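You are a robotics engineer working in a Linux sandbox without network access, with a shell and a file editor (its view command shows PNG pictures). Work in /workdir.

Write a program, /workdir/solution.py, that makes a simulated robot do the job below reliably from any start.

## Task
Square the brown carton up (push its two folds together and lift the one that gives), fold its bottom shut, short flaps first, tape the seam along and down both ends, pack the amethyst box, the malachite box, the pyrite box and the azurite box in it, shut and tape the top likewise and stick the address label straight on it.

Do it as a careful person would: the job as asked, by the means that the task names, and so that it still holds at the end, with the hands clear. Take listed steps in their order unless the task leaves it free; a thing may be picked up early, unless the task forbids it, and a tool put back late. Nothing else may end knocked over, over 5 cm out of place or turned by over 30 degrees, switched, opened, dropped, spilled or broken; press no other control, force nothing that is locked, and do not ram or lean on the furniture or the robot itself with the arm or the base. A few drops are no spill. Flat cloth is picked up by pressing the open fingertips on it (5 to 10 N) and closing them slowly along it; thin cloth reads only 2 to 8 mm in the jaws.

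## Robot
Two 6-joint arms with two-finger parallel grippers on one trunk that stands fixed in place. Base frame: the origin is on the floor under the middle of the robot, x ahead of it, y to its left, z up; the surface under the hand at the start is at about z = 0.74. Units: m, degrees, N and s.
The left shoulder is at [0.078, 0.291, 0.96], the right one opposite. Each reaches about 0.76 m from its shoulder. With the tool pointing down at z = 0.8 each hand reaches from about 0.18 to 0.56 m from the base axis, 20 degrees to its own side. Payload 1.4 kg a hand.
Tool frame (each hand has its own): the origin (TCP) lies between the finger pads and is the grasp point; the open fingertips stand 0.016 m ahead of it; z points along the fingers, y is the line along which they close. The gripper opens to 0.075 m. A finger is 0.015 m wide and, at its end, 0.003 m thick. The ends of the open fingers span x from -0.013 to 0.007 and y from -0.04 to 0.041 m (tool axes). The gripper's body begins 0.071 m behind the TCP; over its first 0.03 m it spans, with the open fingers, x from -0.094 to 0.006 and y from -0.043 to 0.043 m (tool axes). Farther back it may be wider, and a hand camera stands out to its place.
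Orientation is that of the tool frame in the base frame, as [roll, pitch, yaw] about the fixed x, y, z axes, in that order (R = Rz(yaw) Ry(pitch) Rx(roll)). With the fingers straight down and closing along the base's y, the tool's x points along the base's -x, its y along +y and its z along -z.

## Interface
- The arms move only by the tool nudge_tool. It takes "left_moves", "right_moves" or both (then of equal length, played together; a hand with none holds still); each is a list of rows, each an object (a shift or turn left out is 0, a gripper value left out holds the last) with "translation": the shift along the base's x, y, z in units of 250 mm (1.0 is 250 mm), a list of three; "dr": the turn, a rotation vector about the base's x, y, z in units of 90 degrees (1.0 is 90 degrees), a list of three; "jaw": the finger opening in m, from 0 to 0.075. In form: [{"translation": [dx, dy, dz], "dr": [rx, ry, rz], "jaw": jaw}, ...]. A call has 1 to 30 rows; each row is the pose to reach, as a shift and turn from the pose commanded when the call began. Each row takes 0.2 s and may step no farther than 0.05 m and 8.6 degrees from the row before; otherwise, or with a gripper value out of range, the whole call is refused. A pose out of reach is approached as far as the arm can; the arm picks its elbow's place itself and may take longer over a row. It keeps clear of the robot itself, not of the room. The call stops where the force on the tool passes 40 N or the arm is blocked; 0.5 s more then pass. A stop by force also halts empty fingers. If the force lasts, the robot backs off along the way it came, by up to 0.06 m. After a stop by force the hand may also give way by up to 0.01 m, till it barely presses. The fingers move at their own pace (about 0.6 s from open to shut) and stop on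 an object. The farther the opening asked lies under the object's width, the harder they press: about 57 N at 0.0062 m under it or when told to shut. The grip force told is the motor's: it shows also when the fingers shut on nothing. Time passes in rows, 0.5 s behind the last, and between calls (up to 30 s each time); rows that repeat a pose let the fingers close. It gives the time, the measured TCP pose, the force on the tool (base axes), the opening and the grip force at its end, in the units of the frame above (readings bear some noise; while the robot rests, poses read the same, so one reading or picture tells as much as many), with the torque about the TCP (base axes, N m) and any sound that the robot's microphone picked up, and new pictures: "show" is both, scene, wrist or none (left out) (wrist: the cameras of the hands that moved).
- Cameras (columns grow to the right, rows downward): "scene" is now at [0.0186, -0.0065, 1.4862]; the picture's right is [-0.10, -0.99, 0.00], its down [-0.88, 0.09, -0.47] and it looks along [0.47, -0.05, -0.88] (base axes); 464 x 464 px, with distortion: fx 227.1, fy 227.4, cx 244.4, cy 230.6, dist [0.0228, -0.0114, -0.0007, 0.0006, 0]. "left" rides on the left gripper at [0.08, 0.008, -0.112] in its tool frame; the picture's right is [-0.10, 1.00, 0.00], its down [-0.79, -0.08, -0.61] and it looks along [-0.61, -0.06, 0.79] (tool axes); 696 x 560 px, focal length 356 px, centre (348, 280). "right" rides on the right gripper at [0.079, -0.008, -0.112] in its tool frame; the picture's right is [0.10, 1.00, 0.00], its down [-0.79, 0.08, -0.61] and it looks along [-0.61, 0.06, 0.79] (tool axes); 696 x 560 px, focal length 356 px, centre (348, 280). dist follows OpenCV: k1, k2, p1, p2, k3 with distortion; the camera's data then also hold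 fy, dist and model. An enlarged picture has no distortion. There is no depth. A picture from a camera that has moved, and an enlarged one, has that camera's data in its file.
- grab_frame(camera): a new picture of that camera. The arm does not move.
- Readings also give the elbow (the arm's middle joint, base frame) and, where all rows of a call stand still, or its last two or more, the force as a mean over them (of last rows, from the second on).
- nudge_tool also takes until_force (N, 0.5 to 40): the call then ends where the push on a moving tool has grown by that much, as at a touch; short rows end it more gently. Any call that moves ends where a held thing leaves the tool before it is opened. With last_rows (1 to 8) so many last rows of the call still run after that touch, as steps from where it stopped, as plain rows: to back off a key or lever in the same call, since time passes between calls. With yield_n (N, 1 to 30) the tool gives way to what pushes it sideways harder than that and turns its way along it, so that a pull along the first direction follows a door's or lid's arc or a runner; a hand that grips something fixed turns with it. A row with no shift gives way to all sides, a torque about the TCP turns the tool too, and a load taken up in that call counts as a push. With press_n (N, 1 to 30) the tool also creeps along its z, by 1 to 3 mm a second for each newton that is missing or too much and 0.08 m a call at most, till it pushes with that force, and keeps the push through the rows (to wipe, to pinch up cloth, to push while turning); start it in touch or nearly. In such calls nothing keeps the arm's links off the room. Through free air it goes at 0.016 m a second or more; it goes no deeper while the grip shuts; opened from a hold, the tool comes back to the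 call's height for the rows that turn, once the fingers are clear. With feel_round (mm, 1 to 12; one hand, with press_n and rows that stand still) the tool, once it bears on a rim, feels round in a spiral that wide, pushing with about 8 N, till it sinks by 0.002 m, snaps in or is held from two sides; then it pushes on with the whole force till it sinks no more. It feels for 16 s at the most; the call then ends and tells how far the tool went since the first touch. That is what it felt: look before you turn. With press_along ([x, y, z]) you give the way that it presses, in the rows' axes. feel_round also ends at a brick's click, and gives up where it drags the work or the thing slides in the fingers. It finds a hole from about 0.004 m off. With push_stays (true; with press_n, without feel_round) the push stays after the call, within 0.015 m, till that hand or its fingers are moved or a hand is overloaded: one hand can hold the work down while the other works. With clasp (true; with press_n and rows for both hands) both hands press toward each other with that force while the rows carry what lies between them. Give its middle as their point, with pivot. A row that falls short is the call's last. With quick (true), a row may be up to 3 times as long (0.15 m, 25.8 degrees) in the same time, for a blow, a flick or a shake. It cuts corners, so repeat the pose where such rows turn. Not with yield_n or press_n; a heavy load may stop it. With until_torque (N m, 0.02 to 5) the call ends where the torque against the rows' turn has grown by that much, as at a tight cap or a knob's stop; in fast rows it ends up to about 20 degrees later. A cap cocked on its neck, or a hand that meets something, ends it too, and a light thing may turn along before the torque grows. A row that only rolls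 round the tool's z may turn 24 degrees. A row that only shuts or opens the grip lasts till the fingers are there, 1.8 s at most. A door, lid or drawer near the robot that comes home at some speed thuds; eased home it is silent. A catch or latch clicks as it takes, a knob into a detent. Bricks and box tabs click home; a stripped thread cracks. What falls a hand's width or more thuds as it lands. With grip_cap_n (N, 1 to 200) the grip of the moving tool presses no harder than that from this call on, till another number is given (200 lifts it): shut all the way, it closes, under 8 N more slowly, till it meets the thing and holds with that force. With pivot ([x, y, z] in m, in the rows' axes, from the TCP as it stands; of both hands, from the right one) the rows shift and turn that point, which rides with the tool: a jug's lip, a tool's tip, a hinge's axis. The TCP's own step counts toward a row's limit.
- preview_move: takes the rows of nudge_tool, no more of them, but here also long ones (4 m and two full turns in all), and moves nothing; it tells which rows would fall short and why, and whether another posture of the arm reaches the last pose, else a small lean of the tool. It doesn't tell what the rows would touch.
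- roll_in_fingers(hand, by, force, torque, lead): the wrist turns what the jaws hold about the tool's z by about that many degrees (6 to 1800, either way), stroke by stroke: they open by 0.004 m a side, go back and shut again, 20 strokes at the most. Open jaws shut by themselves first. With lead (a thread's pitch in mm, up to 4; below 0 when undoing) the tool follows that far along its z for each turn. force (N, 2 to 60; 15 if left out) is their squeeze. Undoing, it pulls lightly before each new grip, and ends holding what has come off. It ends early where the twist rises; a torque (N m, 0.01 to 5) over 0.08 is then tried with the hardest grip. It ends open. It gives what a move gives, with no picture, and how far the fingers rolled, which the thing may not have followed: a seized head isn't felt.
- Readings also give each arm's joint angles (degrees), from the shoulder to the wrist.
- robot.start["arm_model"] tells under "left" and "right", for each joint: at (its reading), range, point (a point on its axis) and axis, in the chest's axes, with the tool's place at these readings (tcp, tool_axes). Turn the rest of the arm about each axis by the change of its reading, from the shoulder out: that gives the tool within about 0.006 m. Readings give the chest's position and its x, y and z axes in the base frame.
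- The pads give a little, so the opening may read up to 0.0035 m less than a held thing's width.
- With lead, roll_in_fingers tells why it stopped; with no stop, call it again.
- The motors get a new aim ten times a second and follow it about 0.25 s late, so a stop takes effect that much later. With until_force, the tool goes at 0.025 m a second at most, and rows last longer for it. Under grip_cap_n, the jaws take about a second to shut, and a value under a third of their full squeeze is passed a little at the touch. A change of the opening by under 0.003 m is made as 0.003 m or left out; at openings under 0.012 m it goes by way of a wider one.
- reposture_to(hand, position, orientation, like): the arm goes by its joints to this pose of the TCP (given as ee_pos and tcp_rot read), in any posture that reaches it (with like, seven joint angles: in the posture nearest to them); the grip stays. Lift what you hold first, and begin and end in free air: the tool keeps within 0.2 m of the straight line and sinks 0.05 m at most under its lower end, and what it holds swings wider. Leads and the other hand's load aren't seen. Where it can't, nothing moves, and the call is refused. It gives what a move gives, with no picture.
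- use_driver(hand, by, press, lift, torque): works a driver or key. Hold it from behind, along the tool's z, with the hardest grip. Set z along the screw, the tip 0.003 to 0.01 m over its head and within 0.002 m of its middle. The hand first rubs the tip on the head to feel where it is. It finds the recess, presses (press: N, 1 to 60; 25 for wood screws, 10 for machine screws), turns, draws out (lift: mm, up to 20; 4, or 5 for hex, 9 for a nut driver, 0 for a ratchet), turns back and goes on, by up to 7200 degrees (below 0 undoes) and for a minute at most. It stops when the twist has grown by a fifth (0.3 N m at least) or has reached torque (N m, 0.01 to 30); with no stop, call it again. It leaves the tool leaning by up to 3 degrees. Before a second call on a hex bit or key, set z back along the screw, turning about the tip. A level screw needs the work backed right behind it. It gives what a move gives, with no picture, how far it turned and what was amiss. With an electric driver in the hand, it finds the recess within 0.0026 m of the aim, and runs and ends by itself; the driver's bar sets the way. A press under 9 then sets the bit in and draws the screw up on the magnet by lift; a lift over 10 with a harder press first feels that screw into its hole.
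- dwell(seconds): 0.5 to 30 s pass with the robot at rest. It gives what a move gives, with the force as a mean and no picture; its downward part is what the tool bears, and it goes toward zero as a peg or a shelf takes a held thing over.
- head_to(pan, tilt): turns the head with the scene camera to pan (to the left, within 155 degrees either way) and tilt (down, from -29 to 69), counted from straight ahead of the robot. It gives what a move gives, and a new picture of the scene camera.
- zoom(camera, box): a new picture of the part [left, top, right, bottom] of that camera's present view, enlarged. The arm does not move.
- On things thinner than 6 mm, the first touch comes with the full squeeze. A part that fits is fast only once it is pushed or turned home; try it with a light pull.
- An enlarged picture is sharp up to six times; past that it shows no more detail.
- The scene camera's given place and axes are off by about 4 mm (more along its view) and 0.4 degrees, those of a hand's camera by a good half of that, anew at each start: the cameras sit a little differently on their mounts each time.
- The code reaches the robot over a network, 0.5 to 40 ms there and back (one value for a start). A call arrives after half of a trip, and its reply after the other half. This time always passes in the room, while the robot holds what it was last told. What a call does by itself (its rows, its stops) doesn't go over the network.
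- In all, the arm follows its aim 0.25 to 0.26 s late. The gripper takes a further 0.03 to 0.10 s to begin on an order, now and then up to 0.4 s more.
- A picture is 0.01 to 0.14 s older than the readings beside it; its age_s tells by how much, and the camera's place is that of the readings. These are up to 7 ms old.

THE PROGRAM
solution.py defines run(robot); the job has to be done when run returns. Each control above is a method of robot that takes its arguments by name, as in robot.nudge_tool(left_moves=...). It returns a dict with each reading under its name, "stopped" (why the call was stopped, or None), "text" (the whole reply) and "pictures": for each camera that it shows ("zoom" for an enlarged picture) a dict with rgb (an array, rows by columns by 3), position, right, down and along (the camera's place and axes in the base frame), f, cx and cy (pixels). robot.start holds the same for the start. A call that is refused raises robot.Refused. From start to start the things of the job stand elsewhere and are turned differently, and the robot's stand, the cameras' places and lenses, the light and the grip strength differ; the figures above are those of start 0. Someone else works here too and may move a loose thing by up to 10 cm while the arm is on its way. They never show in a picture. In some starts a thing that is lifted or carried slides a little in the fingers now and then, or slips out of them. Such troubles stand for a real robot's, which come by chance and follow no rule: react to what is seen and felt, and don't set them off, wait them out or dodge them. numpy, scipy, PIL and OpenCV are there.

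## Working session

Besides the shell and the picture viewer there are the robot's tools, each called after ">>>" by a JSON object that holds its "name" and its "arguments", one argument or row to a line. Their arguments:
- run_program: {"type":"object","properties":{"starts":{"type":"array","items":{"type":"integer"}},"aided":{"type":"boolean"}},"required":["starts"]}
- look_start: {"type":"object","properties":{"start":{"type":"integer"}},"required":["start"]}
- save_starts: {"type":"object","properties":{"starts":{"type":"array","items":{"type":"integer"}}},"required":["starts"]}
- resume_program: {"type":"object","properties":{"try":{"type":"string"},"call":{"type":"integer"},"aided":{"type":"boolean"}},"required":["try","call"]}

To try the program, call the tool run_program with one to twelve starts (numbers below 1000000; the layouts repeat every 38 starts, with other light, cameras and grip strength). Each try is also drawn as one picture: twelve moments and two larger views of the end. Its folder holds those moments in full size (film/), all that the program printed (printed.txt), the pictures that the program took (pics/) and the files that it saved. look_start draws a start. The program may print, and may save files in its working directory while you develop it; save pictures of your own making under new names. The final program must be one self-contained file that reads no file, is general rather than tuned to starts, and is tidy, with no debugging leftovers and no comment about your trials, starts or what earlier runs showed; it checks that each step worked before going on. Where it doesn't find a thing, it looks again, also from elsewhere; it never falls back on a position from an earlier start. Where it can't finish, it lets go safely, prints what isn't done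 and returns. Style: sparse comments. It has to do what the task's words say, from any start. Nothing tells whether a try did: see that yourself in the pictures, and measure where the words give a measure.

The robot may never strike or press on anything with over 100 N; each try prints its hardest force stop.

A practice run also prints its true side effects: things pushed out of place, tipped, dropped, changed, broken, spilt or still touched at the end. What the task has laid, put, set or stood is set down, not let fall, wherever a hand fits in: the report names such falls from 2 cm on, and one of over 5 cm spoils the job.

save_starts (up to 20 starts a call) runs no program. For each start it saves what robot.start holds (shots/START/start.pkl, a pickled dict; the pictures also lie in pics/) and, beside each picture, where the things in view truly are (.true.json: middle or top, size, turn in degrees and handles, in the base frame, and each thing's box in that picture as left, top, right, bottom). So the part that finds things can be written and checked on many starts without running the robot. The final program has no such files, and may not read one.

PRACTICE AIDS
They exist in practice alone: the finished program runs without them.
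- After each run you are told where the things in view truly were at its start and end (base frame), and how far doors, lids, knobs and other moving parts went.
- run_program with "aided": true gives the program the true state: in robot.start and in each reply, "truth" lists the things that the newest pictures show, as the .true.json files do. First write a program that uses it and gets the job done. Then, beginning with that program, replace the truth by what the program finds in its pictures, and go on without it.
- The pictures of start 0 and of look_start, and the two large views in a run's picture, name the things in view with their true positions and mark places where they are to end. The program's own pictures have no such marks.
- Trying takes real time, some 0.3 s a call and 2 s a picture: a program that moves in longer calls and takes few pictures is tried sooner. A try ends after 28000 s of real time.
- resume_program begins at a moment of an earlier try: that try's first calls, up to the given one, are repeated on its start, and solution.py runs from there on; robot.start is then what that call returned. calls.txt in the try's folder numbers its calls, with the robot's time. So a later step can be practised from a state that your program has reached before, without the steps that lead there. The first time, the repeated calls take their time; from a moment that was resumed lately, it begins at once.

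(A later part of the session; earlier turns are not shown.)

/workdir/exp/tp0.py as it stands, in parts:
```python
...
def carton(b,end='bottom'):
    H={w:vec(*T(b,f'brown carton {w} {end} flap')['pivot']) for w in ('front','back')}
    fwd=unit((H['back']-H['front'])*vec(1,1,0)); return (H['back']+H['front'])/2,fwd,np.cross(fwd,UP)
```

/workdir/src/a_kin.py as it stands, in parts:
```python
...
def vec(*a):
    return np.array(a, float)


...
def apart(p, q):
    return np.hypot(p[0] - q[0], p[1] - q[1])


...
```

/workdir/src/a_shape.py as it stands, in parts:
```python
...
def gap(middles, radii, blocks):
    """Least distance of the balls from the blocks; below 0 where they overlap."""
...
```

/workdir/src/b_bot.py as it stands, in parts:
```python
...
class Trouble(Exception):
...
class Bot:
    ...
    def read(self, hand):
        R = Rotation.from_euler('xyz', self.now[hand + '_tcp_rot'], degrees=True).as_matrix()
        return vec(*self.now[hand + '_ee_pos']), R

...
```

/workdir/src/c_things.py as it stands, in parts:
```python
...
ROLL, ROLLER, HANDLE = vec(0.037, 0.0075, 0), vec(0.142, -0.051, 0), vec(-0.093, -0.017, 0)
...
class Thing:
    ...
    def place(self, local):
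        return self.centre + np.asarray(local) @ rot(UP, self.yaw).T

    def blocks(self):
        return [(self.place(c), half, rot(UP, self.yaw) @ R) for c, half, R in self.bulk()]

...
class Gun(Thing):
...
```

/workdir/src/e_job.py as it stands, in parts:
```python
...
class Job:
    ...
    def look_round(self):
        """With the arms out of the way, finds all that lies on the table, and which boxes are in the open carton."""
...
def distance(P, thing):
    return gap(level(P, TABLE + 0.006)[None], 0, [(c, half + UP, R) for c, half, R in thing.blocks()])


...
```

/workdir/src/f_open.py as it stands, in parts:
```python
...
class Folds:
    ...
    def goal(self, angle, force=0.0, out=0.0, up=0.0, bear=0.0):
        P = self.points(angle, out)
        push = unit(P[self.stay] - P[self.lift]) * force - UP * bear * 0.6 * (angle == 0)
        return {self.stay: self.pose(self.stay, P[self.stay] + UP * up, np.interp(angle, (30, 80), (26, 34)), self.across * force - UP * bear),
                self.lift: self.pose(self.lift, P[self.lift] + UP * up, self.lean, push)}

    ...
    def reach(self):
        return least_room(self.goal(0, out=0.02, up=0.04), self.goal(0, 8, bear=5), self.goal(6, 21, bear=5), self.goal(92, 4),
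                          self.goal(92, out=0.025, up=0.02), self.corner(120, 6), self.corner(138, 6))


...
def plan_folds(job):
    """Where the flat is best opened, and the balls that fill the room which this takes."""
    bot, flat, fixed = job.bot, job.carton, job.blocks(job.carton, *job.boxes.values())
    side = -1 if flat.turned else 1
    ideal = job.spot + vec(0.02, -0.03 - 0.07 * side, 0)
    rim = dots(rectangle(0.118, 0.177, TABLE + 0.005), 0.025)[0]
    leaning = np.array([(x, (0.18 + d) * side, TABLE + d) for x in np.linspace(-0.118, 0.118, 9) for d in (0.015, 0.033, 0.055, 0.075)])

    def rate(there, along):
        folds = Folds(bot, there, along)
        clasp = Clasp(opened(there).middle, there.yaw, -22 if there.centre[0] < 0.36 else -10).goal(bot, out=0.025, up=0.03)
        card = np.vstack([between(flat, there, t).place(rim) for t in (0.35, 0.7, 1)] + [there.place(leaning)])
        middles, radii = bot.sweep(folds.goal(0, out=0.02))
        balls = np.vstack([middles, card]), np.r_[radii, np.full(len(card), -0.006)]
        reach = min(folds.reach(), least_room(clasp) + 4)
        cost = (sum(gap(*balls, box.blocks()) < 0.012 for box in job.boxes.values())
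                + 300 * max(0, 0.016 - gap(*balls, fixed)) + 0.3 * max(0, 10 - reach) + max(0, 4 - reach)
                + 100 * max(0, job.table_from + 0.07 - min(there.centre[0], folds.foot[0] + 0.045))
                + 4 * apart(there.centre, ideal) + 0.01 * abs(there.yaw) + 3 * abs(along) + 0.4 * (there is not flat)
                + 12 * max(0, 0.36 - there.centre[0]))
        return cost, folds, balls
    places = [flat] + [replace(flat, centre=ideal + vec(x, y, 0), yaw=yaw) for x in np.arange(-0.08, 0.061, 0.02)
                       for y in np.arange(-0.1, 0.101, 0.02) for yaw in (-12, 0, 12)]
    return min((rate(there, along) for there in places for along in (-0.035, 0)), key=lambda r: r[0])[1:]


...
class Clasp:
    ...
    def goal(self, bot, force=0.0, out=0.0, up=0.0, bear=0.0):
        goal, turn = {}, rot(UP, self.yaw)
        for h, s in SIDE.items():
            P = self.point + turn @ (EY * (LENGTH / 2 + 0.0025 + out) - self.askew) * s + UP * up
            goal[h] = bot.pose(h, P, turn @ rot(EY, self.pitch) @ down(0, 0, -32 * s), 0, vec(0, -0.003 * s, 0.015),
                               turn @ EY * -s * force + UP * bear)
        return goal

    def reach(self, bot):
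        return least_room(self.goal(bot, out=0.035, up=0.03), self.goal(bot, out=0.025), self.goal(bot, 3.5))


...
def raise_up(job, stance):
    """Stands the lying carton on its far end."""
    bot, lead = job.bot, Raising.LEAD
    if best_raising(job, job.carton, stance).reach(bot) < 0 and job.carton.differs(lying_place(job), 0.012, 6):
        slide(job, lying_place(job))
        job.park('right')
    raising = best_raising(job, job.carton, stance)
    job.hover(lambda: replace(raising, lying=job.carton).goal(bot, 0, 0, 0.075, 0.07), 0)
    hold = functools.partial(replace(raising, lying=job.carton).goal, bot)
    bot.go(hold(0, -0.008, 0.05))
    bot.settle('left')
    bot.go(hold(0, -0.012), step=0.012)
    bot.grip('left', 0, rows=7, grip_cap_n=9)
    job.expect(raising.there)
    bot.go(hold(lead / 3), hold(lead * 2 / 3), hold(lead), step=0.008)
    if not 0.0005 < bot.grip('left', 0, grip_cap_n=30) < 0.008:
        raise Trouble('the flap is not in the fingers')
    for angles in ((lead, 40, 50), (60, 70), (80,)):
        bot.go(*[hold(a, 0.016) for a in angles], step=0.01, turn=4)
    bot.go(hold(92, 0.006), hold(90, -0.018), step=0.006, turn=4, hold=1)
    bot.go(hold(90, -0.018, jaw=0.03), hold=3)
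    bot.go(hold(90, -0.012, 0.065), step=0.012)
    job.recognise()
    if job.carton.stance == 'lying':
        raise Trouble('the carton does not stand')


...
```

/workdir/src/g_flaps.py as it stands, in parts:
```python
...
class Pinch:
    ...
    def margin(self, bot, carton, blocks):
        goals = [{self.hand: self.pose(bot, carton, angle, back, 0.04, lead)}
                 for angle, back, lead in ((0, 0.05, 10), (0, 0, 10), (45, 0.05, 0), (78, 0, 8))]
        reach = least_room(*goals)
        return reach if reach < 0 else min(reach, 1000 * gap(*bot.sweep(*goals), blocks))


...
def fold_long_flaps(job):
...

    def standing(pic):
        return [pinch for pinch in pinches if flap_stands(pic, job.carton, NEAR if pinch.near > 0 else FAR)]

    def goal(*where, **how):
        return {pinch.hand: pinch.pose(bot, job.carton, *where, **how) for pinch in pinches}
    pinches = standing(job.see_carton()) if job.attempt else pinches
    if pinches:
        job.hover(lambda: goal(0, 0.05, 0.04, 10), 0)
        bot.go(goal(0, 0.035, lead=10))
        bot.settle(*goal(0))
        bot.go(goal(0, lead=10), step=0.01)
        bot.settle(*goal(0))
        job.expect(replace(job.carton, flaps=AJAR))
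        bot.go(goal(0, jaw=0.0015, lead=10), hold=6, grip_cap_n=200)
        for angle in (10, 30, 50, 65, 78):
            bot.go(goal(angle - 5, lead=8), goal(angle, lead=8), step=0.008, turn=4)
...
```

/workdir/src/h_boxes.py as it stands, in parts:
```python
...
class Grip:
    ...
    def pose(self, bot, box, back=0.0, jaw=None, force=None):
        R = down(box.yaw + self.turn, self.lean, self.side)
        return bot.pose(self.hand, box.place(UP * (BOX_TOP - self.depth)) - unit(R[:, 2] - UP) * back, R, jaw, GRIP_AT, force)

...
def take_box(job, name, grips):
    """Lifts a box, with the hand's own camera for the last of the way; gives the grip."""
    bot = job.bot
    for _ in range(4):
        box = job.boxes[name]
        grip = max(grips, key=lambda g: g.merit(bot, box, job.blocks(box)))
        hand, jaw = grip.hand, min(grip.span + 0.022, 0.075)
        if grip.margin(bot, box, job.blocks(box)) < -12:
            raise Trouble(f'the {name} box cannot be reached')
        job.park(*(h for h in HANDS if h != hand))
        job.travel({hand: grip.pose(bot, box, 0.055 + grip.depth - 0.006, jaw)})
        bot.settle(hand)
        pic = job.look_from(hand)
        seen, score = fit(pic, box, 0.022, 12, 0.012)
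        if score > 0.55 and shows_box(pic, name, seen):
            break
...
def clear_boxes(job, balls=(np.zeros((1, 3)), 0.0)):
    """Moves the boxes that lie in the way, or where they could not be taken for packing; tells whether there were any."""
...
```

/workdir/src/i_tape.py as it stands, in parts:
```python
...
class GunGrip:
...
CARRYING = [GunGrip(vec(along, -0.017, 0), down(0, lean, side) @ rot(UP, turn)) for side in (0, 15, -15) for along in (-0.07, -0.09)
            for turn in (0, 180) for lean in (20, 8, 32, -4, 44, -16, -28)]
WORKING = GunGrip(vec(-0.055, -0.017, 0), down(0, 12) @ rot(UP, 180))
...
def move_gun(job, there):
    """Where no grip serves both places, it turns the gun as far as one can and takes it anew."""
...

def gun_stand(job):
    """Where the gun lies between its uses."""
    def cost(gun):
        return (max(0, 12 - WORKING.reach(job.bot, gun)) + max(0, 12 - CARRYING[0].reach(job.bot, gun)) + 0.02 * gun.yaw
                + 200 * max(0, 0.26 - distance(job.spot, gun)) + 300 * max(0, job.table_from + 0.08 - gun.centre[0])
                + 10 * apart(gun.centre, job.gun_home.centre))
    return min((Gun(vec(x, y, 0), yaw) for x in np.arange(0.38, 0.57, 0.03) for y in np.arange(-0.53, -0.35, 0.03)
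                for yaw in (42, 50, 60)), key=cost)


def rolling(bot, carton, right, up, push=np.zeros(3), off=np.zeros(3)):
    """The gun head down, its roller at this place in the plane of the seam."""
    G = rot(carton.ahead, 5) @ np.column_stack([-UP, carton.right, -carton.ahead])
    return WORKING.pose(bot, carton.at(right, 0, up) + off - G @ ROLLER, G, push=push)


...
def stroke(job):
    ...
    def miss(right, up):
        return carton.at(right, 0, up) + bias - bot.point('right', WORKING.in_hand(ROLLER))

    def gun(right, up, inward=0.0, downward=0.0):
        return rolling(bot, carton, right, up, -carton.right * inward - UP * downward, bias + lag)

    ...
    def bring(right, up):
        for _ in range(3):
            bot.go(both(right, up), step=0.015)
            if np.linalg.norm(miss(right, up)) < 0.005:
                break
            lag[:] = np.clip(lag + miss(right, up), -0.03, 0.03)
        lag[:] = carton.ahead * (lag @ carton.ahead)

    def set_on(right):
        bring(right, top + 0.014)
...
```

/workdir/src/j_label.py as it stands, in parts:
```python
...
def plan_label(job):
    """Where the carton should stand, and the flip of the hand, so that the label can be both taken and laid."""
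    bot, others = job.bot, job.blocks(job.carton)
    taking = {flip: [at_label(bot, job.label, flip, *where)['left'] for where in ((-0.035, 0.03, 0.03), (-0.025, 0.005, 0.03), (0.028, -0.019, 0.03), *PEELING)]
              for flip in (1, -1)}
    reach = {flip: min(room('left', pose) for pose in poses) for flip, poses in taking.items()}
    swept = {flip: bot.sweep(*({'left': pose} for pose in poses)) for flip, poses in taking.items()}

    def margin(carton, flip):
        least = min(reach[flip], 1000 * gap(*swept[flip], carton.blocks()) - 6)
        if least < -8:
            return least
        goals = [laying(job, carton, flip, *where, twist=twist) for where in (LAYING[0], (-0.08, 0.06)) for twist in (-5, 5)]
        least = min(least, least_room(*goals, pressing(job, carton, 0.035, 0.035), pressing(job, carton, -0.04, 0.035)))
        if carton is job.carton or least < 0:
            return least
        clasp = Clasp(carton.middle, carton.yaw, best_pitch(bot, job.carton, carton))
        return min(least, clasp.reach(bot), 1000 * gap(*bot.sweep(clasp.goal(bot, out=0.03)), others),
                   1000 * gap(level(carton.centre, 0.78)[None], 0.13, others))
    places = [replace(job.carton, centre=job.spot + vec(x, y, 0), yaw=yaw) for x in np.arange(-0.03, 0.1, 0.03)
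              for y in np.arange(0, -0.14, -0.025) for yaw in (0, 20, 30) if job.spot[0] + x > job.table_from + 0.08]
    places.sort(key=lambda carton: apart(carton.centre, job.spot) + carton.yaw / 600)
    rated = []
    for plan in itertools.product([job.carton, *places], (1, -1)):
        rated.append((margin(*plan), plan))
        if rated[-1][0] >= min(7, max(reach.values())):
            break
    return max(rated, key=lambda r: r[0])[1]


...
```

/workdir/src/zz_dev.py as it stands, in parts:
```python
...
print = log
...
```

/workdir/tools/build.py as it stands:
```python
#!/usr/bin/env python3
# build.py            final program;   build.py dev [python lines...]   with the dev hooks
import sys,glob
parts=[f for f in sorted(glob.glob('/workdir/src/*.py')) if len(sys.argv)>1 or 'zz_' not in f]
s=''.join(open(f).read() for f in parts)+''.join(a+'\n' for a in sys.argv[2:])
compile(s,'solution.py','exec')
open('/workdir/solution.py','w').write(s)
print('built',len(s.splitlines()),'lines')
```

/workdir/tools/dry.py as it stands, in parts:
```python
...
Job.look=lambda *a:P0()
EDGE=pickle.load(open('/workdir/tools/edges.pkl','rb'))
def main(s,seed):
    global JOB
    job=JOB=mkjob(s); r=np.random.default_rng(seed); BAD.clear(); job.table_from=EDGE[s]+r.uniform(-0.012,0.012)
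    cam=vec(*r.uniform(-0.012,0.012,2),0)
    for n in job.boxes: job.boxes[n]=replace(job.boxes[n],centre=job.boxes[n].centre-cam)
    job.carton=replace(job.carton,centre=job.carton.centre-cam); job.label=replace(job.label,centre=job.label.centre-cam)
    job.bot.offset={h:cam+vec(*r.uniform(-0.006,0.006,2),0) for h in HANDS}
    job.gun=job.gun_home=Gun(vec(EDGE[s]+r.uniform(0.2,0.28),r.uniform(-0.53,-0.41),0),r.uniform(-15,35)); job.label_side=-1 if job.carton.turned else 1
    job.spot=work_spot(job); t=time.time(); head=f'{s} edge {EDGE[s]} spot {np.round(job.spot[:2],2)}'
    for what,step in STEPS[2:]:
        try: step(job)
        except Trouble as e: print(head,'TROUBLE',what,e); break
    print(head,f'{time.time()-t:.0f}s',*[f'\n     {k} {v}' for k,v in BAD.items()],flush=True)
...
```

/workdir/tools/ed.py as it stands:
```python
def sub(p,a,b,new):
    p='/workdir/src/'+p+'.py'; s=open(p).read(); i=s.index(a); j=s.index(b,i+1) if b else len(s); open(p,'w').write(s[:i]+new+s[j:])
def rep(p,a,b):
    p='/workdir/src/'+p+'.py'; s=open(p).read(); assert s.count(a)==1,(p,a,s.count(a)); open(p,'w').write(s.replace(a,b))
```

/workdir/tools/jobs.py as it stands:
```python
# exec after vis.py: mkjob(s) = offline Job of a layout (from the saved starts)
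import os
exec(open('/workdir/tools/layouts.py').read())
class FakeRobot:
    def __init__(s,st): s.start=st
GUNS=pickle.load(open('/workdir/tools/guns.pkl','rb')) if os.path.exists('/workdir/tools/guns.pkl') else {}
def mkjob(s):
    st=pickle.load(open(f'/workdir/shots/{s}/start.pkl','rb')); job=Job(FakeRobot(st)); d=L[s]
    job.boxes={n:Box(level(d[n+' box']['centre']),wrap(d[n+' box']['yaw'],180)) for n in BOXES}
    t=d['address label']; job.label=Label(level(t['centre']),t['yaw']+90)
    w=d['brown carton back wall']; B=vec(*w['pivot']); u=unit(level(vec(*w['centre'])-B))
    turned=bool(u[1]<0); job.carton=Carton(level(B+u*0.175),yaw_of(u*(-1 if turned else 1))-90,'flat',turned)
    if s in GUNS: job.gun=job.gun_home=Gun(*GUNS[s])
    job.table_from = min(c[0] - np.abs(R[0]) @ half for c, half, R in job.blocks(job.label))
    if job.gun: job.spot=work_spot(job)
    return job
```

```bash
cd /workdir && cat > /tmp/e.py <<'EOF'
exec(open('/workdir/tools/ed.py').read())
rep('f_open','''    bot, flat, fixed = job.bot, job.carton, job.blocks(job.carton, *job.boxes.values())
''','''    bot, flat, stand = job.bot, job.carton, gun_stand(job)
''')
rep('f_open','''        cost = (sum(gap(*balls, box.blocks()) < 0.012 for box in job.boxes.values())
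                + 300 * max(0, 0.016 - gap(*balls, fixed)) + 0.3 * max(0, 10 - reach) + max(0, 4 - reach)
''','''        label, gun, aside = (300 * max(0, 0.016 - gap(*balls, thing.blocks())) for thing in (job.label, job.gun, stand))
        cost = (sum(gap(*balls, box.blocks()) < 0.012 for box in job.boxes.values())
                + label + min(gun, 1.2 + aside) + 0.3 * max(0, 10 - reach) + max(0, 4 - reach)
''')
rep('f_open','''    for _ in range(4):
        folds, balls = plan_folds(job)
        if clear_boxes(job, balls):
            continue
''','''    for _ in range(5):
        folds, balls = plan_folds(job)
        if gap(*balls, job.gun.blocks()) < min(0.012, gap(*balls, gun_stand(job).blocks()) - 0.004):
            move_gun(job, gun_stand(job))
            job.look_round()
        if clear_boxes(job, balls):
            continue
''')
sub('i_tape','def gun_stand(job):','def rolling(','''def gun_stand(job):
    """Where the gun lies between its uses."""
    def cost(gun):
        return (max(0, 12 - WORKING.reach(job.bot, gun)) + max(0, 12 - CARRYING[0].reach(job.bot, gun)) + 0.02 * gun.yaw
                + 200 * max(0, 0.26 - distance(job.spot, gun)) + 300 * max(0, job.table_from + 0.08 - gun.centre[0])
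                + 300 * max(0, 0.07 - min(distance(gun.place(part), job.carton) for part in (ROLL, ROLLER)))
                + 10 * apart(gun.centre, job.gun_home.centre))
    return min((Gun(vec(x, y, 0), yaw) for x in np.arange(0.38, 0.57, 0.03) for y in np.arange(-0.53, -0.35, 0.03)
                for yaw in (42, 50, 60)), key=cost)


''')
rep('i_tape','''            lag[:] = np.clip(lag + miss(right, up), -0.03, 0.03)
        lag[:] =''','''            lag[:] = np.clip(lag + miss(right, up), -0.03, 0.03)
        if np.linalg.norm(miss(right, up)) > 0.018:
            raise Trouble('the tape gun is held up')
        lag[:] =''')
rep('j_label','''    bot, others = job.bot, job.blocks(job.carton)
''','''    bot, others = job.bot, job.blocks(job.carton) + job.gun_home.blocks()
''')
rep('g_flaps','self.pose(bot, carton, angle, back, 0.04, lead)}','self.pose(bot, carton, angle, back, jaw, lead)}')
rep('g_flaps','for angle, back, lead in ((0, 0.05, 10), (0, 0, 10), (45, 0.05, 0), (78, 0, 8))]','for angle, back, jaw, lead in ((0, 0.05, 0.05, 10), (0, 0, 0.05, 10), (45, 0.05, 0.02, 0), (78, 0, 0, 8))]')
rep('g_flaps','goal(0, 0.05, 0.04, 10)','goal(0, 0.05, 0.05, 10)')
EOF
python3 /tmp/e.py; python3 - <<'EOF'
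s=open('/workdir/tools/dry.py').read()
s=s.replace("job.gun=job.gun_home=Gun(vec(EDGE[s]+r.uniform(0.2,0.28),r.uniform(-0.53,-0.41),0),r.uniform(-15,35));","""G={0:(534,-539,5),1:(516,-538,3),2:(599,-492,11),4:(459,-404,11),5:(515,-501,3),7:(479,-500,35),8:(571,-428,32),10:(564,-498,-14),12:(517,-420,35),14:(514,-523,3),17:(392,-324,4),20:(594,-474,-7),21:(589,-500,7),25:(429,-457,11),33:(520,-447,11),34:(558,-540,8),6:(350,-520,20),9:(430,-580,20),16:(360,-540,0),18:(460,-500,12),19:(450,-550,20),24:(380,-470,-10),27:(470,-440,11),29:(460,-530,18),30:(350,-520,-10),31:(470,-350,20)}
    g=G.get(s) or (1000*(EDGE[s]+r.uniform(0.15,0.33)),1000*min(r.uniform(-0.56,-0.33),job.carton.centre[1]-0.27),r.uniform(-20,35))
    job.gun=job.gun_home=Gun(vec(g[0],g[1],0)/1000,g[2]);""").replace("head=f'{s} edge","head=f'{s} gun {np.round(g)} edge")
s=s.replace("EDGE=pickle","_mg=move_gun\ndef move_gun(job,there):\n    if job.carton.stance=='flat': print('   moves gun first',there)\n    _mg(job,there)\nEDGE=pickle")
open('/workdir/tools/dry.py','w').write(s)
EOF
(python3 tools/dry.py $(seq 0 18) > /tmp/d1.txt 2>&1 &) ; timeout 570 python3 tools/dry.py $(seq 19 37) > /tmp/d2.txt 2>&1; cat /tmp/d1.txt /tmp/d2.txt
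```

```text
0 gun [ 534 -539    5] edge 0.2 spot [ 0.35 -0.13] 19s
1 gun [ 516 -538    3] edge 0.25 spot [ 0.37 -0.07] 30s
2 gun [ 599 -492   11] edge 0.35 spot [ 0.43 -0.06] 29s
3 gun [ 429. -450.  -14.] edge 0.25 spot [ 0.37 -0.11] 31s
4 gun [ 459 -404   11] edge 0.25 spot [ 0.37 -0.07] 29s 
     reach left travel<travel<hover<raise_up<stand_up (1, [49, -22, 174, -44, 79, -75])
5 gun [ 515 -501    3] edge 0.25 spot [ 0.37 -0.11] 30s
6 gun [ 350 -520   20] edge 0.2 spot [ 0.37 -0.11] 31s
7 gun [ 479 -500   35] edge 0.25 spot [ 0.34 -0.14] 31s
8 gun [ 571 -428   32] edge 0.3 spot [ 0.39 -0.07] 29s
9 gun [ 430 -580   20] edge 0.2 spot [ 0.35 -0.13] 20s
10 gun [ 564 -498  -14] edge 0.3 spot [ 0.4  -0.08] 29s
   moves gun first Gun(centre=array([ 0.5 , -0.53,  0.  ]), yaw=42)
11 gun [ 373. -527.   14.] edge 0.2 spot [ 0.37 -0.12] 32s
12 gun [ 517 -420   35] edge 0.25 spot [ 0.37 -0.1 ] 30s
   moves gun first Gun(centre=array([ 0.44, -0.53,  0.  ]), yaw=42)
13 gun [ 350. -525.   34.] edge 0.2 spot [ 0.37 -0.11] 30s
14 gun [ 514 -523    3] edge 0.3 spot [ 0.4  -0.08] 29s
   moves gun first Gun(centre=array([ 0.47, -0.53,  0.  ]), yaw=42)
15 gun [ 462. -483.   34.] edge 0.25 spot [ 0.35 -0.13] 30s
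16 gun [ 360 -540    0] edge 0.2 spot [ 0.37 -0.08] 31s
19 gun [ 450 -550   20] edge 0.2 spot [ 0.37 -0.1 ] 30s
20 gun [ 594 -474   -7] edge 0.25 spot [ 0.37 -0.09] 31s
21 gun [ 589 -500    7] edge 0.3 spot [ 0.39 -0.12] 30s
22 gun [ 601. -548.   11.] edge 0.3 spot [ 0.38 -0.1 ] 30s
23 gun [ 389. -395.    6.] edge 0.2 spot [ 0.37 -0.07] 30s
24 gun [ 380 -470  -10] edge 0.2 spot [ 0.37 -0.11] 31s
25 gun [ 429 -457   11] edge 0.2 spot [ 0.37 -0.07] 29s
26 gun [ 430. -433.  -10.] edge 0.25 spot [ 0.37 -0.07] 19s
27 gun [ 470 -440   11] edge 0.25 spot [ 0.37 -0.07] 28s
28 gun [ 571. -437.   23.] edge 0.25 spot [ 0.37 -0.07] 18s
29 gun [ 460 -530   18] edge 0.2 spot [ 0.35 -0.13] 33s
   moves gun first Gun(centre=array([ 0.38, -0.53,  0.  ]), yaw=42)
30 gun [ 350 -520  -10] edge 0.2 spot [ 0.36 -0.11] 32s
31 gun [ 470 -350   20] edge 0.25 spot [ 0.37 -0.07] 29s
32 gun [ 571. -472.    5.] edge 0.3 spot [ 0.38 -0.07] 29s
33 gun [ 520 -447   11] edge 0.3 spot [ 0.39 -0.07] 27s
34 gun [ 558 -540    8] edge 0.35 spot [ 0.43 -0.06] 29s
35 gun [ 563. -374.   30.] edge 0.25 spot [ 0.37 -0.07] 18s
36 gun [ 558. -503.  -12.] edge 0.25 spot [ 0.37 -0.07] 18s
37 gun [ 412. -518.  -14.] edge 0.25 spot [ 0.37 -0.07] 29s
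```

```bash
cd /workdir && sleep 30; tail -5 /tmp/d1.txt; python3 tools/build.py dev && python3 -c "import ast;ast.parse(open('solution.py').read())" && rm -rf old/src4 && cp -r src old/src4; wc -l solution.py
```

```text
15 gun [ 462. -483.   34.] edge 0.25 spot [ 0.35 -0.13] 30s
16 gun [ 360 -540    0] edge 0.2 spot [ 0.37 -0.08] 31s
   moves gun first Gun(centre=array([ 0.44, -0.41,  0.  ]), yaw=42)
17 gun [ 392 -324    4] edge 0.2 spot [ 0.37 -0.07] 30s
18 gun [ 460 -500   12] edge 0.25 spot [ 0.37 -0.07] 31s
built 2329 lines
2329 solution.py
```

```bash
cd /workdir && sed -i 's/if best_raising(job, job.carton, stance).reach(bot) < 0 and/if best_raising(job, job.carton, stance).reach(bot) < 2 and/' src/f_open.py && python3 tools/build.py dev
```

```text
built 2329 lines
```

>>> {"name": "run_program", "arguments": {
  "starts": [3,5,6,9,11,13,15,16,17,19,29,30],
  "aided": true
}}

```text
start 3: the program ran to its end; ended at 204 s after 103 calls; force stops 0; side effects: swap carton right is still touched; swap carton left is still touched; swap carton left bottom is still touched; swap carton right bottom is still touched; picture: runs/095_start3/film.png
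truly, at the start (base frame, m): brown carton middle [0.435, -0.104, 0.742], turned -101.0 degrees; amethyst box middle [0.411, 0.28, 0.757], turned -79.0 degrees; brown carton inside top [0.394, -0.096, 0.813], turned -101.0 degrees; malachite box middle [0.339, 0.076, 0.757], turned 13.0 degrees; pyrite box middle [0.433, 0.075, 0.757], turned -85.0 degrees; azurite box middle [0.511, 0.119, 0.757], turned -2.0 degrees; address label middle [0.611, 0.027, 0.815], turned -90.0 degrees; brown carton left bottom flap middle [0.364, -0.055, 0.748], turned to 0.0 degrees (shut 90.0, open 0.0); brown carton front bottom flap middle [0.353, -0.088, 0.742], turned to 0.0 degrees (shut 90.0, open 0.0); brown carton back bottom flap middle [0.326, -0.226, 0.751], turned to 0.0 degrees (shut 90.0, open 0.0); brown carton left wall middle [0.442, -0.07, 0.748], turned to 2.0 degrees (shut 90.0, open 0.0); brown carton back wall middle [0.409, -0.242, 0.751], turned to 178.0 degrees (shut 90.0, open 0.0); brown carton left top flap middle [0.521, -0.085, 0.748], turned to 0.0 degrees (shut 90.0, open 0.0); brown carton front top flap middle [0.518, -0.12, 0.742], turned to 0.0 degrees (shut 90.0, open 0.0); brown carton back top flap middle [0.491, -0.258, 0.751], turned to 0.0 degrees (shut 90.0, open 0.0); label feeder middle [0.637, 0.027, 0.777], turned -90.0 degrees
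truly, at the end (base frame, m): brown carton middle [0.292, -0.098, 0.859], turned -89.0 degrees; amethyst box middle [0.411, 0.28, 0.757], turned -79.0 degrees; brown carton inside top [0.364, -0.097, 0.901], turned -89.0 degrees; malachite box middle [0.337, 0.181, 0.757], turned 1.0 degrees; pyrite box middle [0.311, 0.28, 0.757], turned 1.0 degrees; azurite box middle [0.511, 0.119, 0.757], turned -2.0 degrees; address label middle [0.611, 0.027, 0.815], turned -90.0 degrees; brown carton right bottom flap middle [0.365, -0.194, 0.869], turned to 165.0 degrees (shut 90.0, open 0.0); brown carton left bottom flap middle [0.363, 0.0, 0.869], turned to 164.2 degrees (shut 90.0, open 0.0); brown carton left wall middle [0.362, 0.01, 0.859], turned to 90.2 degrees (shut 90.0, open 0.0); brown carton right wall middle [0.366, -0.203, 0.859], turned to 90.2 degrees (shut 90.0, open 0.0); brown carton left top flap middle [0.362, 0.01, 0.779], turned to 0.0 degrees (shut 90.0, open 0.0); brown carton right top flap middle [0.365, -0.203, 0.779], turned to 0.0 degrees (shut 90.0, open 0.0); brown carton front bottom flap middle [0.292, -0.098, 0.943], turned to 0.1 degrees (shut 90.0, open 0.0); brown carton back wall middle [0.436, -0.095, 0.859], turned to 89.8 degrees (shut 90.0, open 0.0); brown carton front top flap middle [0.293, -0.098, 0.775], turned to 1.0 degrees (shut 90.0, open 0.0)
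truly, parts that move: brown carton left bottom flap turns from 90 (shut) to 0 (open) degrees: 0 at the start, 0 to 164.2 on the way, 164.2 at the end; brown carton front bottom flap turns from 90 (shut) to 0 (open) degrees: 0 at the start, 0 to 0.1 on the way, 0.1 at the end; brown carton back bottom flap turns from 90 (shut) to 0 (open) degrees: 0 at the start, -7.8 to 0 on the way, -1.3 at the end; brown carton left wall turns from 90 (shut) to 0 (open) degrees: 2 at the start, 2 to 135 on the way, 90.2 at the end; brown carton back wall turns from 90 (shut) to 0 (open) degrees: 178 at the start, 45 to 178 on the way, 89.8 at the end; brown carton left top flap turns from 90 (shut) to 0 (open) degrees: 0 at the start, 0 to 0 on the way, 0 at the end; brown carton front top flap turns from 90 (shut) to 0 (open) degrees: 0 at the start, 0 to 1 on the way, 1 at the end; brown carton back top flap turns from 90 (shut) to 0 (open) degrees: 0 at the start, 0 to 0.1 on the way, 0.1 at the end

start 5: the program ran to its end; ended at 198 s after 101 calls; force stops 0; side effects: swap carton right is still touched; swap carton left is still touched; swap carton left bottom is still touched; swap carton right bottom is still touched; picture: runs/095_start5/film.png
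truly, at the start (base frame, m): brown carton middle [0.43, -0.167, 0.742], turned -114.0 degrees; amethyst box middle [0.354, 0.035, 0.757], turned -78.0 degrees; brown carton inside top [0.392, -0.149, 0.813], turned -114.0 degrees; malachite box middle [0.306, 0.141, 0.757], turned 119.0 degrees; pyrite box middle [0.466, 0.047, 0.757], turned -21.0 degrees; azurite box middle [0.398, 0.19, 0.757], turned 116.0 degrees; address label middle [0.577, 0.094, 0.815], turned -77.0 degrees; brown carton left bottom flap middle [0.372, -0.102, 0.748], turned to 0.0 degrees (shut 90.0, open 0.0); brown carton front bottom flap middle [0.354, -0.132, 0.742], turned to 0.0 degrees (shut 90.0, open 0.0); brown carton left wall middle [0.445, -0.135, 0.748], turned to 2.0 degrees (shut 90.0, open 0.0); brown carton back bottom flap middle [0.296, -0.26, 0.751], turned to 0.0 degrees (shut 90.0, open 0.0); brown carton back wall middle [0.373, -0.294, 0.751], turned to 178.0 degrees (shut 90.0, open 0.0); brown carton left top flap middle [0.518, -0.168, 0.748], turned to 0.0 degrees (shut 90.0, open 0.0); brown carton front top flap middle [0.507, -0.201, 0.742], turned to 0.0 degrees (shut 90.0, open 0.0); brown carton back top flap middle [0.449, -0.329, 0.751], turned to 0.0 degrees (shut 90.0, open 0.0); label feeder middle [0.602, 0.099, 0.777], turned -77.0 degrees
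truly, at the end (base frame, m): brown carton middle [0.302, -0.093, 0.859], turned -91.0 degrees; amethyst box middle [0.32, 0.273, 0.757], turned -2.0 degrees; brown carton inside top [0.374, -0.095, 0.901], turned -91.0 degrees; malachite box middle [0.306, 0.141, 0.757], turned 119.0 degrees; pyrite box middle [0.466, 0.047, 0.757], turned -21.0 degrees; azurite box middle [0.398, 0.19, 0.757], turned 116.0 degrees; brown carton right bottom flap middle [0.372, -0.182, 0.875], turned to 142.8 degrees (shut 90.0, open 0.0); brown carton left bottom flap middle [0.375, -0.01, 0.874], turned to 145.9 degrees (shut 90.0, open 0.0); brown carton left wall middle [0.376, 0.01, 0.859], turned to 87.9 degrees (shut 90.0, open 0.0); brown carton right wall middle [0.371, -0.204, 0.859], turned to 87.9 degrees (shut 90.0, open 0.0); brown carton left top flap middle [0.376, 0.01, 0.779], turned to 0.0 degrees (shut 90.0, open 0.0); brown carton right top flap middle [0.371, -0.204, 0.779], turned to -0.0 degrees (shut 90.0, open 0.0); brown carton front bottom flap middle [0.302, -0.093, 0.943], turned to 0.1 degrees (shut 90.0, open 0.0); brown carton back wall middle [0.445, -0.101, 0.859], turned to 92.1 degrees (shut 90.0, open 0.0); brown carton front top flap middle [0.302, -0.093, 0.775], turned to 0.7 degrees (shut 90.0, open 0.0); brown carton back bottom flap middle [0.446, -0.101, 0.943], turned to -0.5 degrees (shut 90.0, open 0.0)
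truly, parts that move: brown carton left bottom flap turns from 90 (shut) to 0 (open) degrees: 0 at the start, 0 to 145.9 on the way, 145.9 at the end; brown carton front bottom flap turns from 90 (shut) to 0 (open) degrees: 0 at the start, 0 to 0.1 on the way, 0.1 at the end; brown carton left wall turns from 90 (shut) to 0 (open) degrees: 2 at the start, 2 to 135 on the way, 87.9 at the end; brown carton back bottom flap turns from 90 (shut) to 0 (open) degrees: 0 at the start, -9.6 to 0 on the way, -0.5 at the end; brown carton back wall turns from 90 (shut) to 0 (open) degrees: 178 at the start, 45 to 178 on the way, 92.1 at the end; brown carton left top flap turns from 90 (shut) to 0 (open) degrees: 0 at the start, 0 to 0 on the way, 0 at the end; brown carton front top flap turns from 90 (shut) to 0 (open) degrees: 0 at the start, 0 to 0.7 on the way, 0.7 at the end; brown carton back top flap turns from 90 (shut) to 0 (open) degrees: 0 at the start, 0 to 0 on the way, 0 at the end

start 6: the program ran to its end; ended at 291 s after 178 calls; force stops 0; side effects: swap carton right is still touched; swap carton left is still touched; swap carton left bottom is still touched; swap carton right bottom is still touched; picture: runs/095_start6/film.png
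truly, at the start (base frame, m): brown carton middle [0.313, -0.12, 0.742], turned -81.0 degrees; amethyst box middle [0.19, 0.047, 0.757], turned -79.0 degrees; brown carton inside top [0.272, -0.126, 0.813], turned -81.0 degrees; malachite box middle [0.204, 0.197, 0.757], turned 155.0 degrees; pyrite box middle [0.31, 0.086, 0.757], turned 56.0 degrees; azurite box middle [0.32, 0.24, 0.757], turned 73.0 degrees; address label middle [0.469, 0.095, 0.815], turned -102.0 degrees; brown carton left wall middle [0.308, -0.085, 0.748], turned to 2.0 degrees (shut 90.0, open 0.0); brown carton left bottom flap middle [0.229, -0.097, 0.748], turned to 0.0 degrees (shut 90.0, open 0.0); brown carton front bottom flap middle [0.23, -0.132, 0.742], turned to 0.0 degrees (shut 90.0, open 0.0); brown carton left top flap middle [0.387, -0.073, 0.748], turned to 0.0 degrees (shut 90.0, open 0.0); brown carton front top flap middle [0.396, -0.107, 0.742], turned to 0.0 degrees (shut 90.0, open 0.0); brown carton back wall middle [0.334, -0.258, 0.751], turned to 178.0 degrees (shut 90.0, open 0.0); brown carton back bottom flap middle [0.251, -0.27, 0.751], turned to 0.0 degrees (shut 90.0, open 0.0); label feeder middle [0.494, 0.089, 0.777], turned -102.0 degrees; brown carton back top flap middle [0.417, -0.246, 0.751], turned to 0.0 degrees (shut 90.0, open 0.0)
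truly, at the end (base frame, m): brown carton middle [0.29, -0.109, 0.859], turned -91.0 degrees; amethyst box middle [0.416, 0.237, 0.757], turned -2.0 degrees; brown carton inside top [0.362, -0.11, 0.901], turned -91.0 degrees; malachite box middle [0.204, 0.197, 0.757], turned 155.0 degrees; pyrite box middle [0.31, 0.086, 0.757], turned 56.0 degrees; azurite box middle [0.32, 0.24, 0.757], turned 73.0 degrees; address label middle [0.469, 0.095, 0.815], turned -102.0 degrees; brown carton left bottom flap middle [0.364, -0.012, 0.868], turned to 167.9 degrees (shut 90.0, open 0.0); brown carton left wall middle [0.364, -0.005, 0.859], turned to 88.8 degrees (shut 90.0, open 0.0); brown carton right bottom flap middle [0.36, -0.21, 0.869], turned to 166.2 degrees (shut 90.0, open 0.0); brown carton right wall middle [0.36, -0.219, 0.859], turned to 88.8 degrees (shut 90.0, open 0.0); brown carton left top flap middle [0.364, -0.005, 0.779], turned to 0.0 degrees (shut 90.0, open 0.0); brown carton right top flap middle [0.36, -0.219, 0.779], turned to -0.0 degrees (shut 90.0, open 0.0); brown carton front bottom flap middle [0.29, -0.109, 0.943], turned to 0.0 degrees (shut 90.0, open 0.0); brown carton back wall middle [0.434, -0.115, 0.859], turned to 91.2 degrees (shut 90.0, open 0.0); brown carton front top flap middle [0.291, -0.109, 0.775], turned to 0.5 degrees (shut 90.0, open 0.0)
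truly, parts that move: brown carton left wall turns from 90 (shut) to 0 (open) degrees: 2 at the start, 2 to 135 on the way, 88.8 at the end; brown carton left bottom flap turns from 90 (shut) to 0 (open) degrees: 0 at the start, 0 to 167.9 on the way, 167.9 at the end; brown carton front bottom flap turns from 90 (shut) to 0 (open) degrees: 0 at the start, 0 to 0 on the way, 0 at the end; brown carton left top flap turns from 90 (shut) to 0 (open) degrees: 0 at the start, 0 to 0 on the way, 0 at the end; brown carton front top flap turns from 90 (shut) to 0 (open) degrees: 0 at the start, 0 to 1.4 on the way, 0.5 at the end; brown carton back wall turns from 90 (shut) to 0 (open) degrees: 178 at the start, 45 to 178 on the way, 91.2 at the end; brown carton back bottom flap turns from 90 (shut) to 0 (open) degrees: 0 at the start, -13 to 1.1 on the way, 1.1 at the end; brown carton back top flap turns from 90 (shut) to 0 (open) degrees: 0 at the start, 0 to 0 on the way, 0 at the end

start 9: the program ran to its end; ended at 146 s after 78 calls; force stops 0; side effects: swap carton right is still touched; swap carton left is still touched; swap carton left bottom is still touched; swap carton right bottom is still touched; picture: runs/095_start9/film.png
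truly, at the start (base frame, m): brown carton middle [0.4, -0.234, 0.742], turned -93.0 degrees; amethyst box middle [0.285, 0.055, 0.757], turned 49.0 degrees; brown carton inside top [0.358, -0.232, 0.813], turned -93.0 degrees; malachite box middle [0.301, 0.181, 0.757], turned -31.0 degrees; pyrite box middle [0.397, 0.066, 0.757], turned 170.0 degrees; azurite box middle [0.424, 0.197, 0.757], turned 70.0 degrees; address label middle [0.524, 0.017, 0.815], turned -78.0 degrees; brown carton left bottom flap middle [0.322, -0.194, 0.748], turned to 0.0 degrees (shut 90.0, open 0.0); brown carton front bottom flap middle [0.316, -0.229, 0.742], turned to 0.0 degrees (shut 90.0, open 0.0); brown carton left wall middle [0.402, -0.199, 0.748], turned to 2.0 degrees (shut 90.0, open 0.0); label feeder middle [0.549, 0.023, 0.777], turned -78.0 degrees; brown carton left top flap middle [0.482, -0.203, 0.748], turned to 0.0 degrees (shut 90.0, open 0.0); brown carton back bottom flap middle [0.309, -0.369, 0.751], turned to 0.0 degrees (shut 90.0, open 0.0); brown carton front top flap middle [0.484, -0.238, 0.742], turned to 0.0 degrees (shut 90.0, open 0.0); brown carton back wall middle [0.393, -0.373, 0.751], turned to 178.0 degrees (shut 90.0, open 0.0); brown carton back top flap middle [0.476, -0.378, 0.751], turned to 0.0 degrees (shut 90.0, open 0.0)
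truly, at the end (base frame, m): brown carton middle [0.283, -0.12, 0.859], turned -90.0 degrees; amethyst box middle [0.285, 0.055, 0.757], turned 49.0 degrees; brown carton inside top [0.354, -0.12, 0.901], turned -90.0 degrees; malachite box middle [0.301, 0.181, 0.757], turned -31.0 degrees; pyrite box middle [0.397, 0.066, 0.757], turned 170.0 degrees; azurite box middle [0.424, 0.197, 0.757], turned 70.0 degrees; address label middle [0.524, 0.017, 0.815], turned -78.0 degrees; brown carton left bottom flap middle [0.354, -0.022, 0.868], turned to 167.3 degrees (shut 90.0, open 0.0); brown carton left wall middle [0.354, -0.015, 0.859], turned to 88.4 degrees (shut 90.0, open 0.0); brown carton right bottom flap middle [0.355, -0.218, 0.869], turned to 162.6 degrees (shut 90.0, open 0.0); brown carton right wall middle [0.355, -0.228, 0.859], turned to 88.4 degrees (shut 90.0, open 0.0); brown carton left top flap middle [0.354, -0.015, 0.779], turned to 0.9 degrees (shut 90.0, open 0.0); brown carton right top flap middle [0.355, -0.228, 0.779], turned to -0.0 degrees (shut 90.0, open 0.0); brown carton front bottom flap middle [0.282, -0.12, 0.943], turned to -1.5 degrees (shut 90.0, open 0.0); brown carton back wall middle [0.426, -0.123, 0.859], turned to 91.6 degrees (shut 90.0, open 0.0); brown carton front top flap middle [0.283, -0.12, 0.775], turned to 0.8 degrees (shut 90.0, open 0.0)
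truly, parts that move: brown carton left bottom flap turns from 90 (shut) to 0 (open) degrees: 0 at the start, 0 to 167.3 on the way, 167.3 at the end; brown carton front bottom flap turns from 90 (shut) to 0 (open) degrees: 0 at the start, -1.5 to 0 on the way, -1.5 at the end; brown carton left wall turns from 90 (shut) to 0 (open) degrees: 2 at the start, 2 to 135 on the way, 88.4 at the end; brown carton left top flap turns from 90 (shut) to 0 (open) degrees: 0 at the start, 0 to 0.9 on the way, 0.9 at the end; brown carton back bottom flap turns from 90 (shut) to 0 (open) degrees: 0 at the start, -13.3 to 0.2 on the way, -1.5 at the end; brown carton front top flap turns from 90 (shut) to 0 (open) degrees: 0 at the start, 0 to 0.8 on the way, 0.8 at the end; brown carton back wall turns from 90 (shut) to 0 (open) degrees: 178 at the start, 45 to 178 on the way, 91.6 at the end; brown carton back top flap turns from 90 (shut) to 0 (open) degrees: 0 at the start, 0 to 0 on the way, 0 at the end

start 11: the program ran to its end; ended at 114 s after 58 calls; force stops 0; side effects: none; picture: runs/095_start11/film.png
truly, at the start (base frame, m): brown carton middle [0.38, -0.185, 0.742], turned -90.0 degrees; amethyst box middle [0.249, 0.028, 0.757], turned -111.0 degrees; brown carton inside top [0.337, -0.185, 0.813], turned -90.0 degrees; malachite box middle [0.266, 0.142, 0.757], turned 55.0 degrees; pyrite box middle [0.377, 0.022, 0.757], turned -93.0 degrees; azurite box middle [0.407, 0.113, 0.757], turned -47.0 degrees; address label middle [0.51, 0.07, 0.815], turned -90.0 degrees; brown carton left wall middle [0.38, -0.15, 0.748], turned to 2.0 degrees (shut 90.0, open 0.0); brown carton front bottom flap middle [0.296, -0.185, 0.742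], turned to 0.0 degrees (shut 90.0, open 0.0); brown carton back wall middle [0.38, -0.325, 0.751], turned to 178.0 degrees (shut 90.0, open 0.0); brown carton left bottom flap middle [0.3, -0.15, 0.748], turned to 0.0 degrees (shut 90.0, open 0.0); brown carton front top flap middle [0.463, -0.185, 0.742], turned to 0.0 degrees (shut 90.0, open 0.0); brown carton left top flap middle [0.459, -0.15, 0.748], turned to 0.0 degrees (shut 90.0, open 0.0); brown carton back bottom flap middle [0.296, -0.325, 0.751], turned to 0.0 degrees (shut 90.0, open 0.0); brown carton back top flap middle [0.463, -0.325, 0.751], turned to 0.0 degrees (shut 90.0, open 0.0); label feeder middle [0.536, 0.07, 0.777], turned -90.0 degrees
truly, at the end (base frame, m): brown carton middle [0.38, -0.185, 0.742], turned -90.0 degrees; brown carton inside top [0.337, -0.185, 0.813], turned -90.0 degrees; malachite box middle [0.266, 0.142, 0.757], turned 55.0 degrees; pyrite box middle [0.266, 0.298, 0.757], turned -44.0 degrees; azurite box middle [0.407, 0.113, 0.757], turned -47.0 degrees; address label middle [0.51, 0.07, 0.815], turned -90.0 degrees; brown carton back wall middle [0.38, -0.325, 0.751], turned to 178.0 degrees (shut 90.0, open 0.0); brown carton back bottom flap middle [0.296, -0.325, 0.751], turned to 0.0 degrees (shut 90.0, open 0.0); brown carton left wall middle [0.38, -0.15, 0.748], turned to 2.0 degrees (shut 90.0, open 0.0); brown carton left bottom flap middle [0.3, -0.15, 0.748], turned to 0.0 degrees (shut 90.0, open 0.0); brown carton front bottom flap middle [0.296, -0.185, 0.742], turned to 0.0 degrees (shut 90.0, open 0.0); brown carton back top flap middle [0.463, -0.325, 0.751], turned to 0.0 degrees (shut 90.0, open 0.0); brown carton left top flap middle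 [0.459, -0.15, 0.748], turned to 0.0 degrees (shut 90.0, open 0.0); brown carton front top flap middle [0.463, -0.185, 0.742], turned to 0.0 degrees (shut 90.0, open 0.0); red tape gun middle [0.414, -0.556, 0.769], turned 10.0 degrees; label feeder middle [0.536, 0.07, 0.777], turned -90.0 degrees
truly, parts that move: brown carton left wall turns from 90 (shut) to 0 (open) degrees: 2 at the start, 2 to 2 on the way, 2 at the end; brown carton front bottom flap turns from 90 (shut) to 0 (open) degrees: 0 at the start, 0 to 0 on the way, 0 at the end; brown carton back wall turns from 90 (shut) to 0 (open) degrees: 178 at the start, 178 to 178 on the way, 178 at the end; brown carton left bottom flap turns from 90 (shut) to 0 (open) degrees: 0 at the start, 0 to 0 on the way, 0 at the end; brown carton front top flap turns from 90 (shut) to 0 (open) degrees: 0 at the start, 0 to 0 on the way, 0 at the end; brown carton left top flap turns from 90 (shut) to 0 (open) degrees: 0 at the start, 0 to 0 on the way, 0 at the end; brown carton back bottom flap turns from 90 (shut) to 0 (open) degrees: 0 at the start, 0 to 0 on the way, 0 at the end; brown carton back top flap turns from 90 (shut) to 0 (open) degrees: 0 at the start, 0 to 0 on the way, 0 at the end

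start 13: the program ran to its end; ended at 233 s after 123 calls; force stops 0; side effects: swap carton right is still touched; swap carton left is still touched; swap carton left bottom is still touched; swap carton right bottom is still touched; picture: runs/095_start13/film.png
truly, at the start (base frame, m): brown carton middle [0.37, -0.182, 0.742], turned -112.0 degrees; amethyst box middle [0.265, 0.085, 0.757], turned -100.0 degrees; brown carton inside top [0.331, -0.167, 0.813], turned -112.0 degrees; malachite box middle [0.274, 0.223, 0.757], turned -19.0 degrees; pyrite box middle [0.416, 0.174, 0.757], turned -50.0 degrees; azurite box middle [0.35, 0.032, 0.757], turned 13.0 degrees; address label middle [0.53, 0.072, 0.815], turned -85.0 degrees; brown carton left bottom flap middle [0.309, -0.12, 0.748], turned to 0.0 degrees (shut 90.0, open 0.0); brown carton front bottom flap middle [0.293, -0.151, 0.742], turned to 0.0 degrees (shut 90.0, open 0.0); brown carton left wall middle [0.383, -0.15, 0.748], turned to 2.0 degrees (shut 90.0, open 0.0); brown carton left top flap middle [0.458, -0.179, 0.748], turned to 0.0 degrees (shut 90.0, open 0.0); brown carton front top flap middle [0.448, -0.213, 0.742], turned to 0.0 degrees (shut 90.0, open 0.0); label feeder middle [0.556, 0.074, 0.777], turned -85.0 degrees; brown carton back bottom flap middle [0.241, -0.281, 0.751], turned to 0.0 degrees (shut 90.0, open 0.0); brown carton back wall middle [0.318, -0.312, 0.751], turned to 178.0 degrees (shut 90.0, open 0.0); brown carton back top flap middle [0.396, -0.343, 0.751], turned to 0.0 degrees (shut 90.0, open 0.0)
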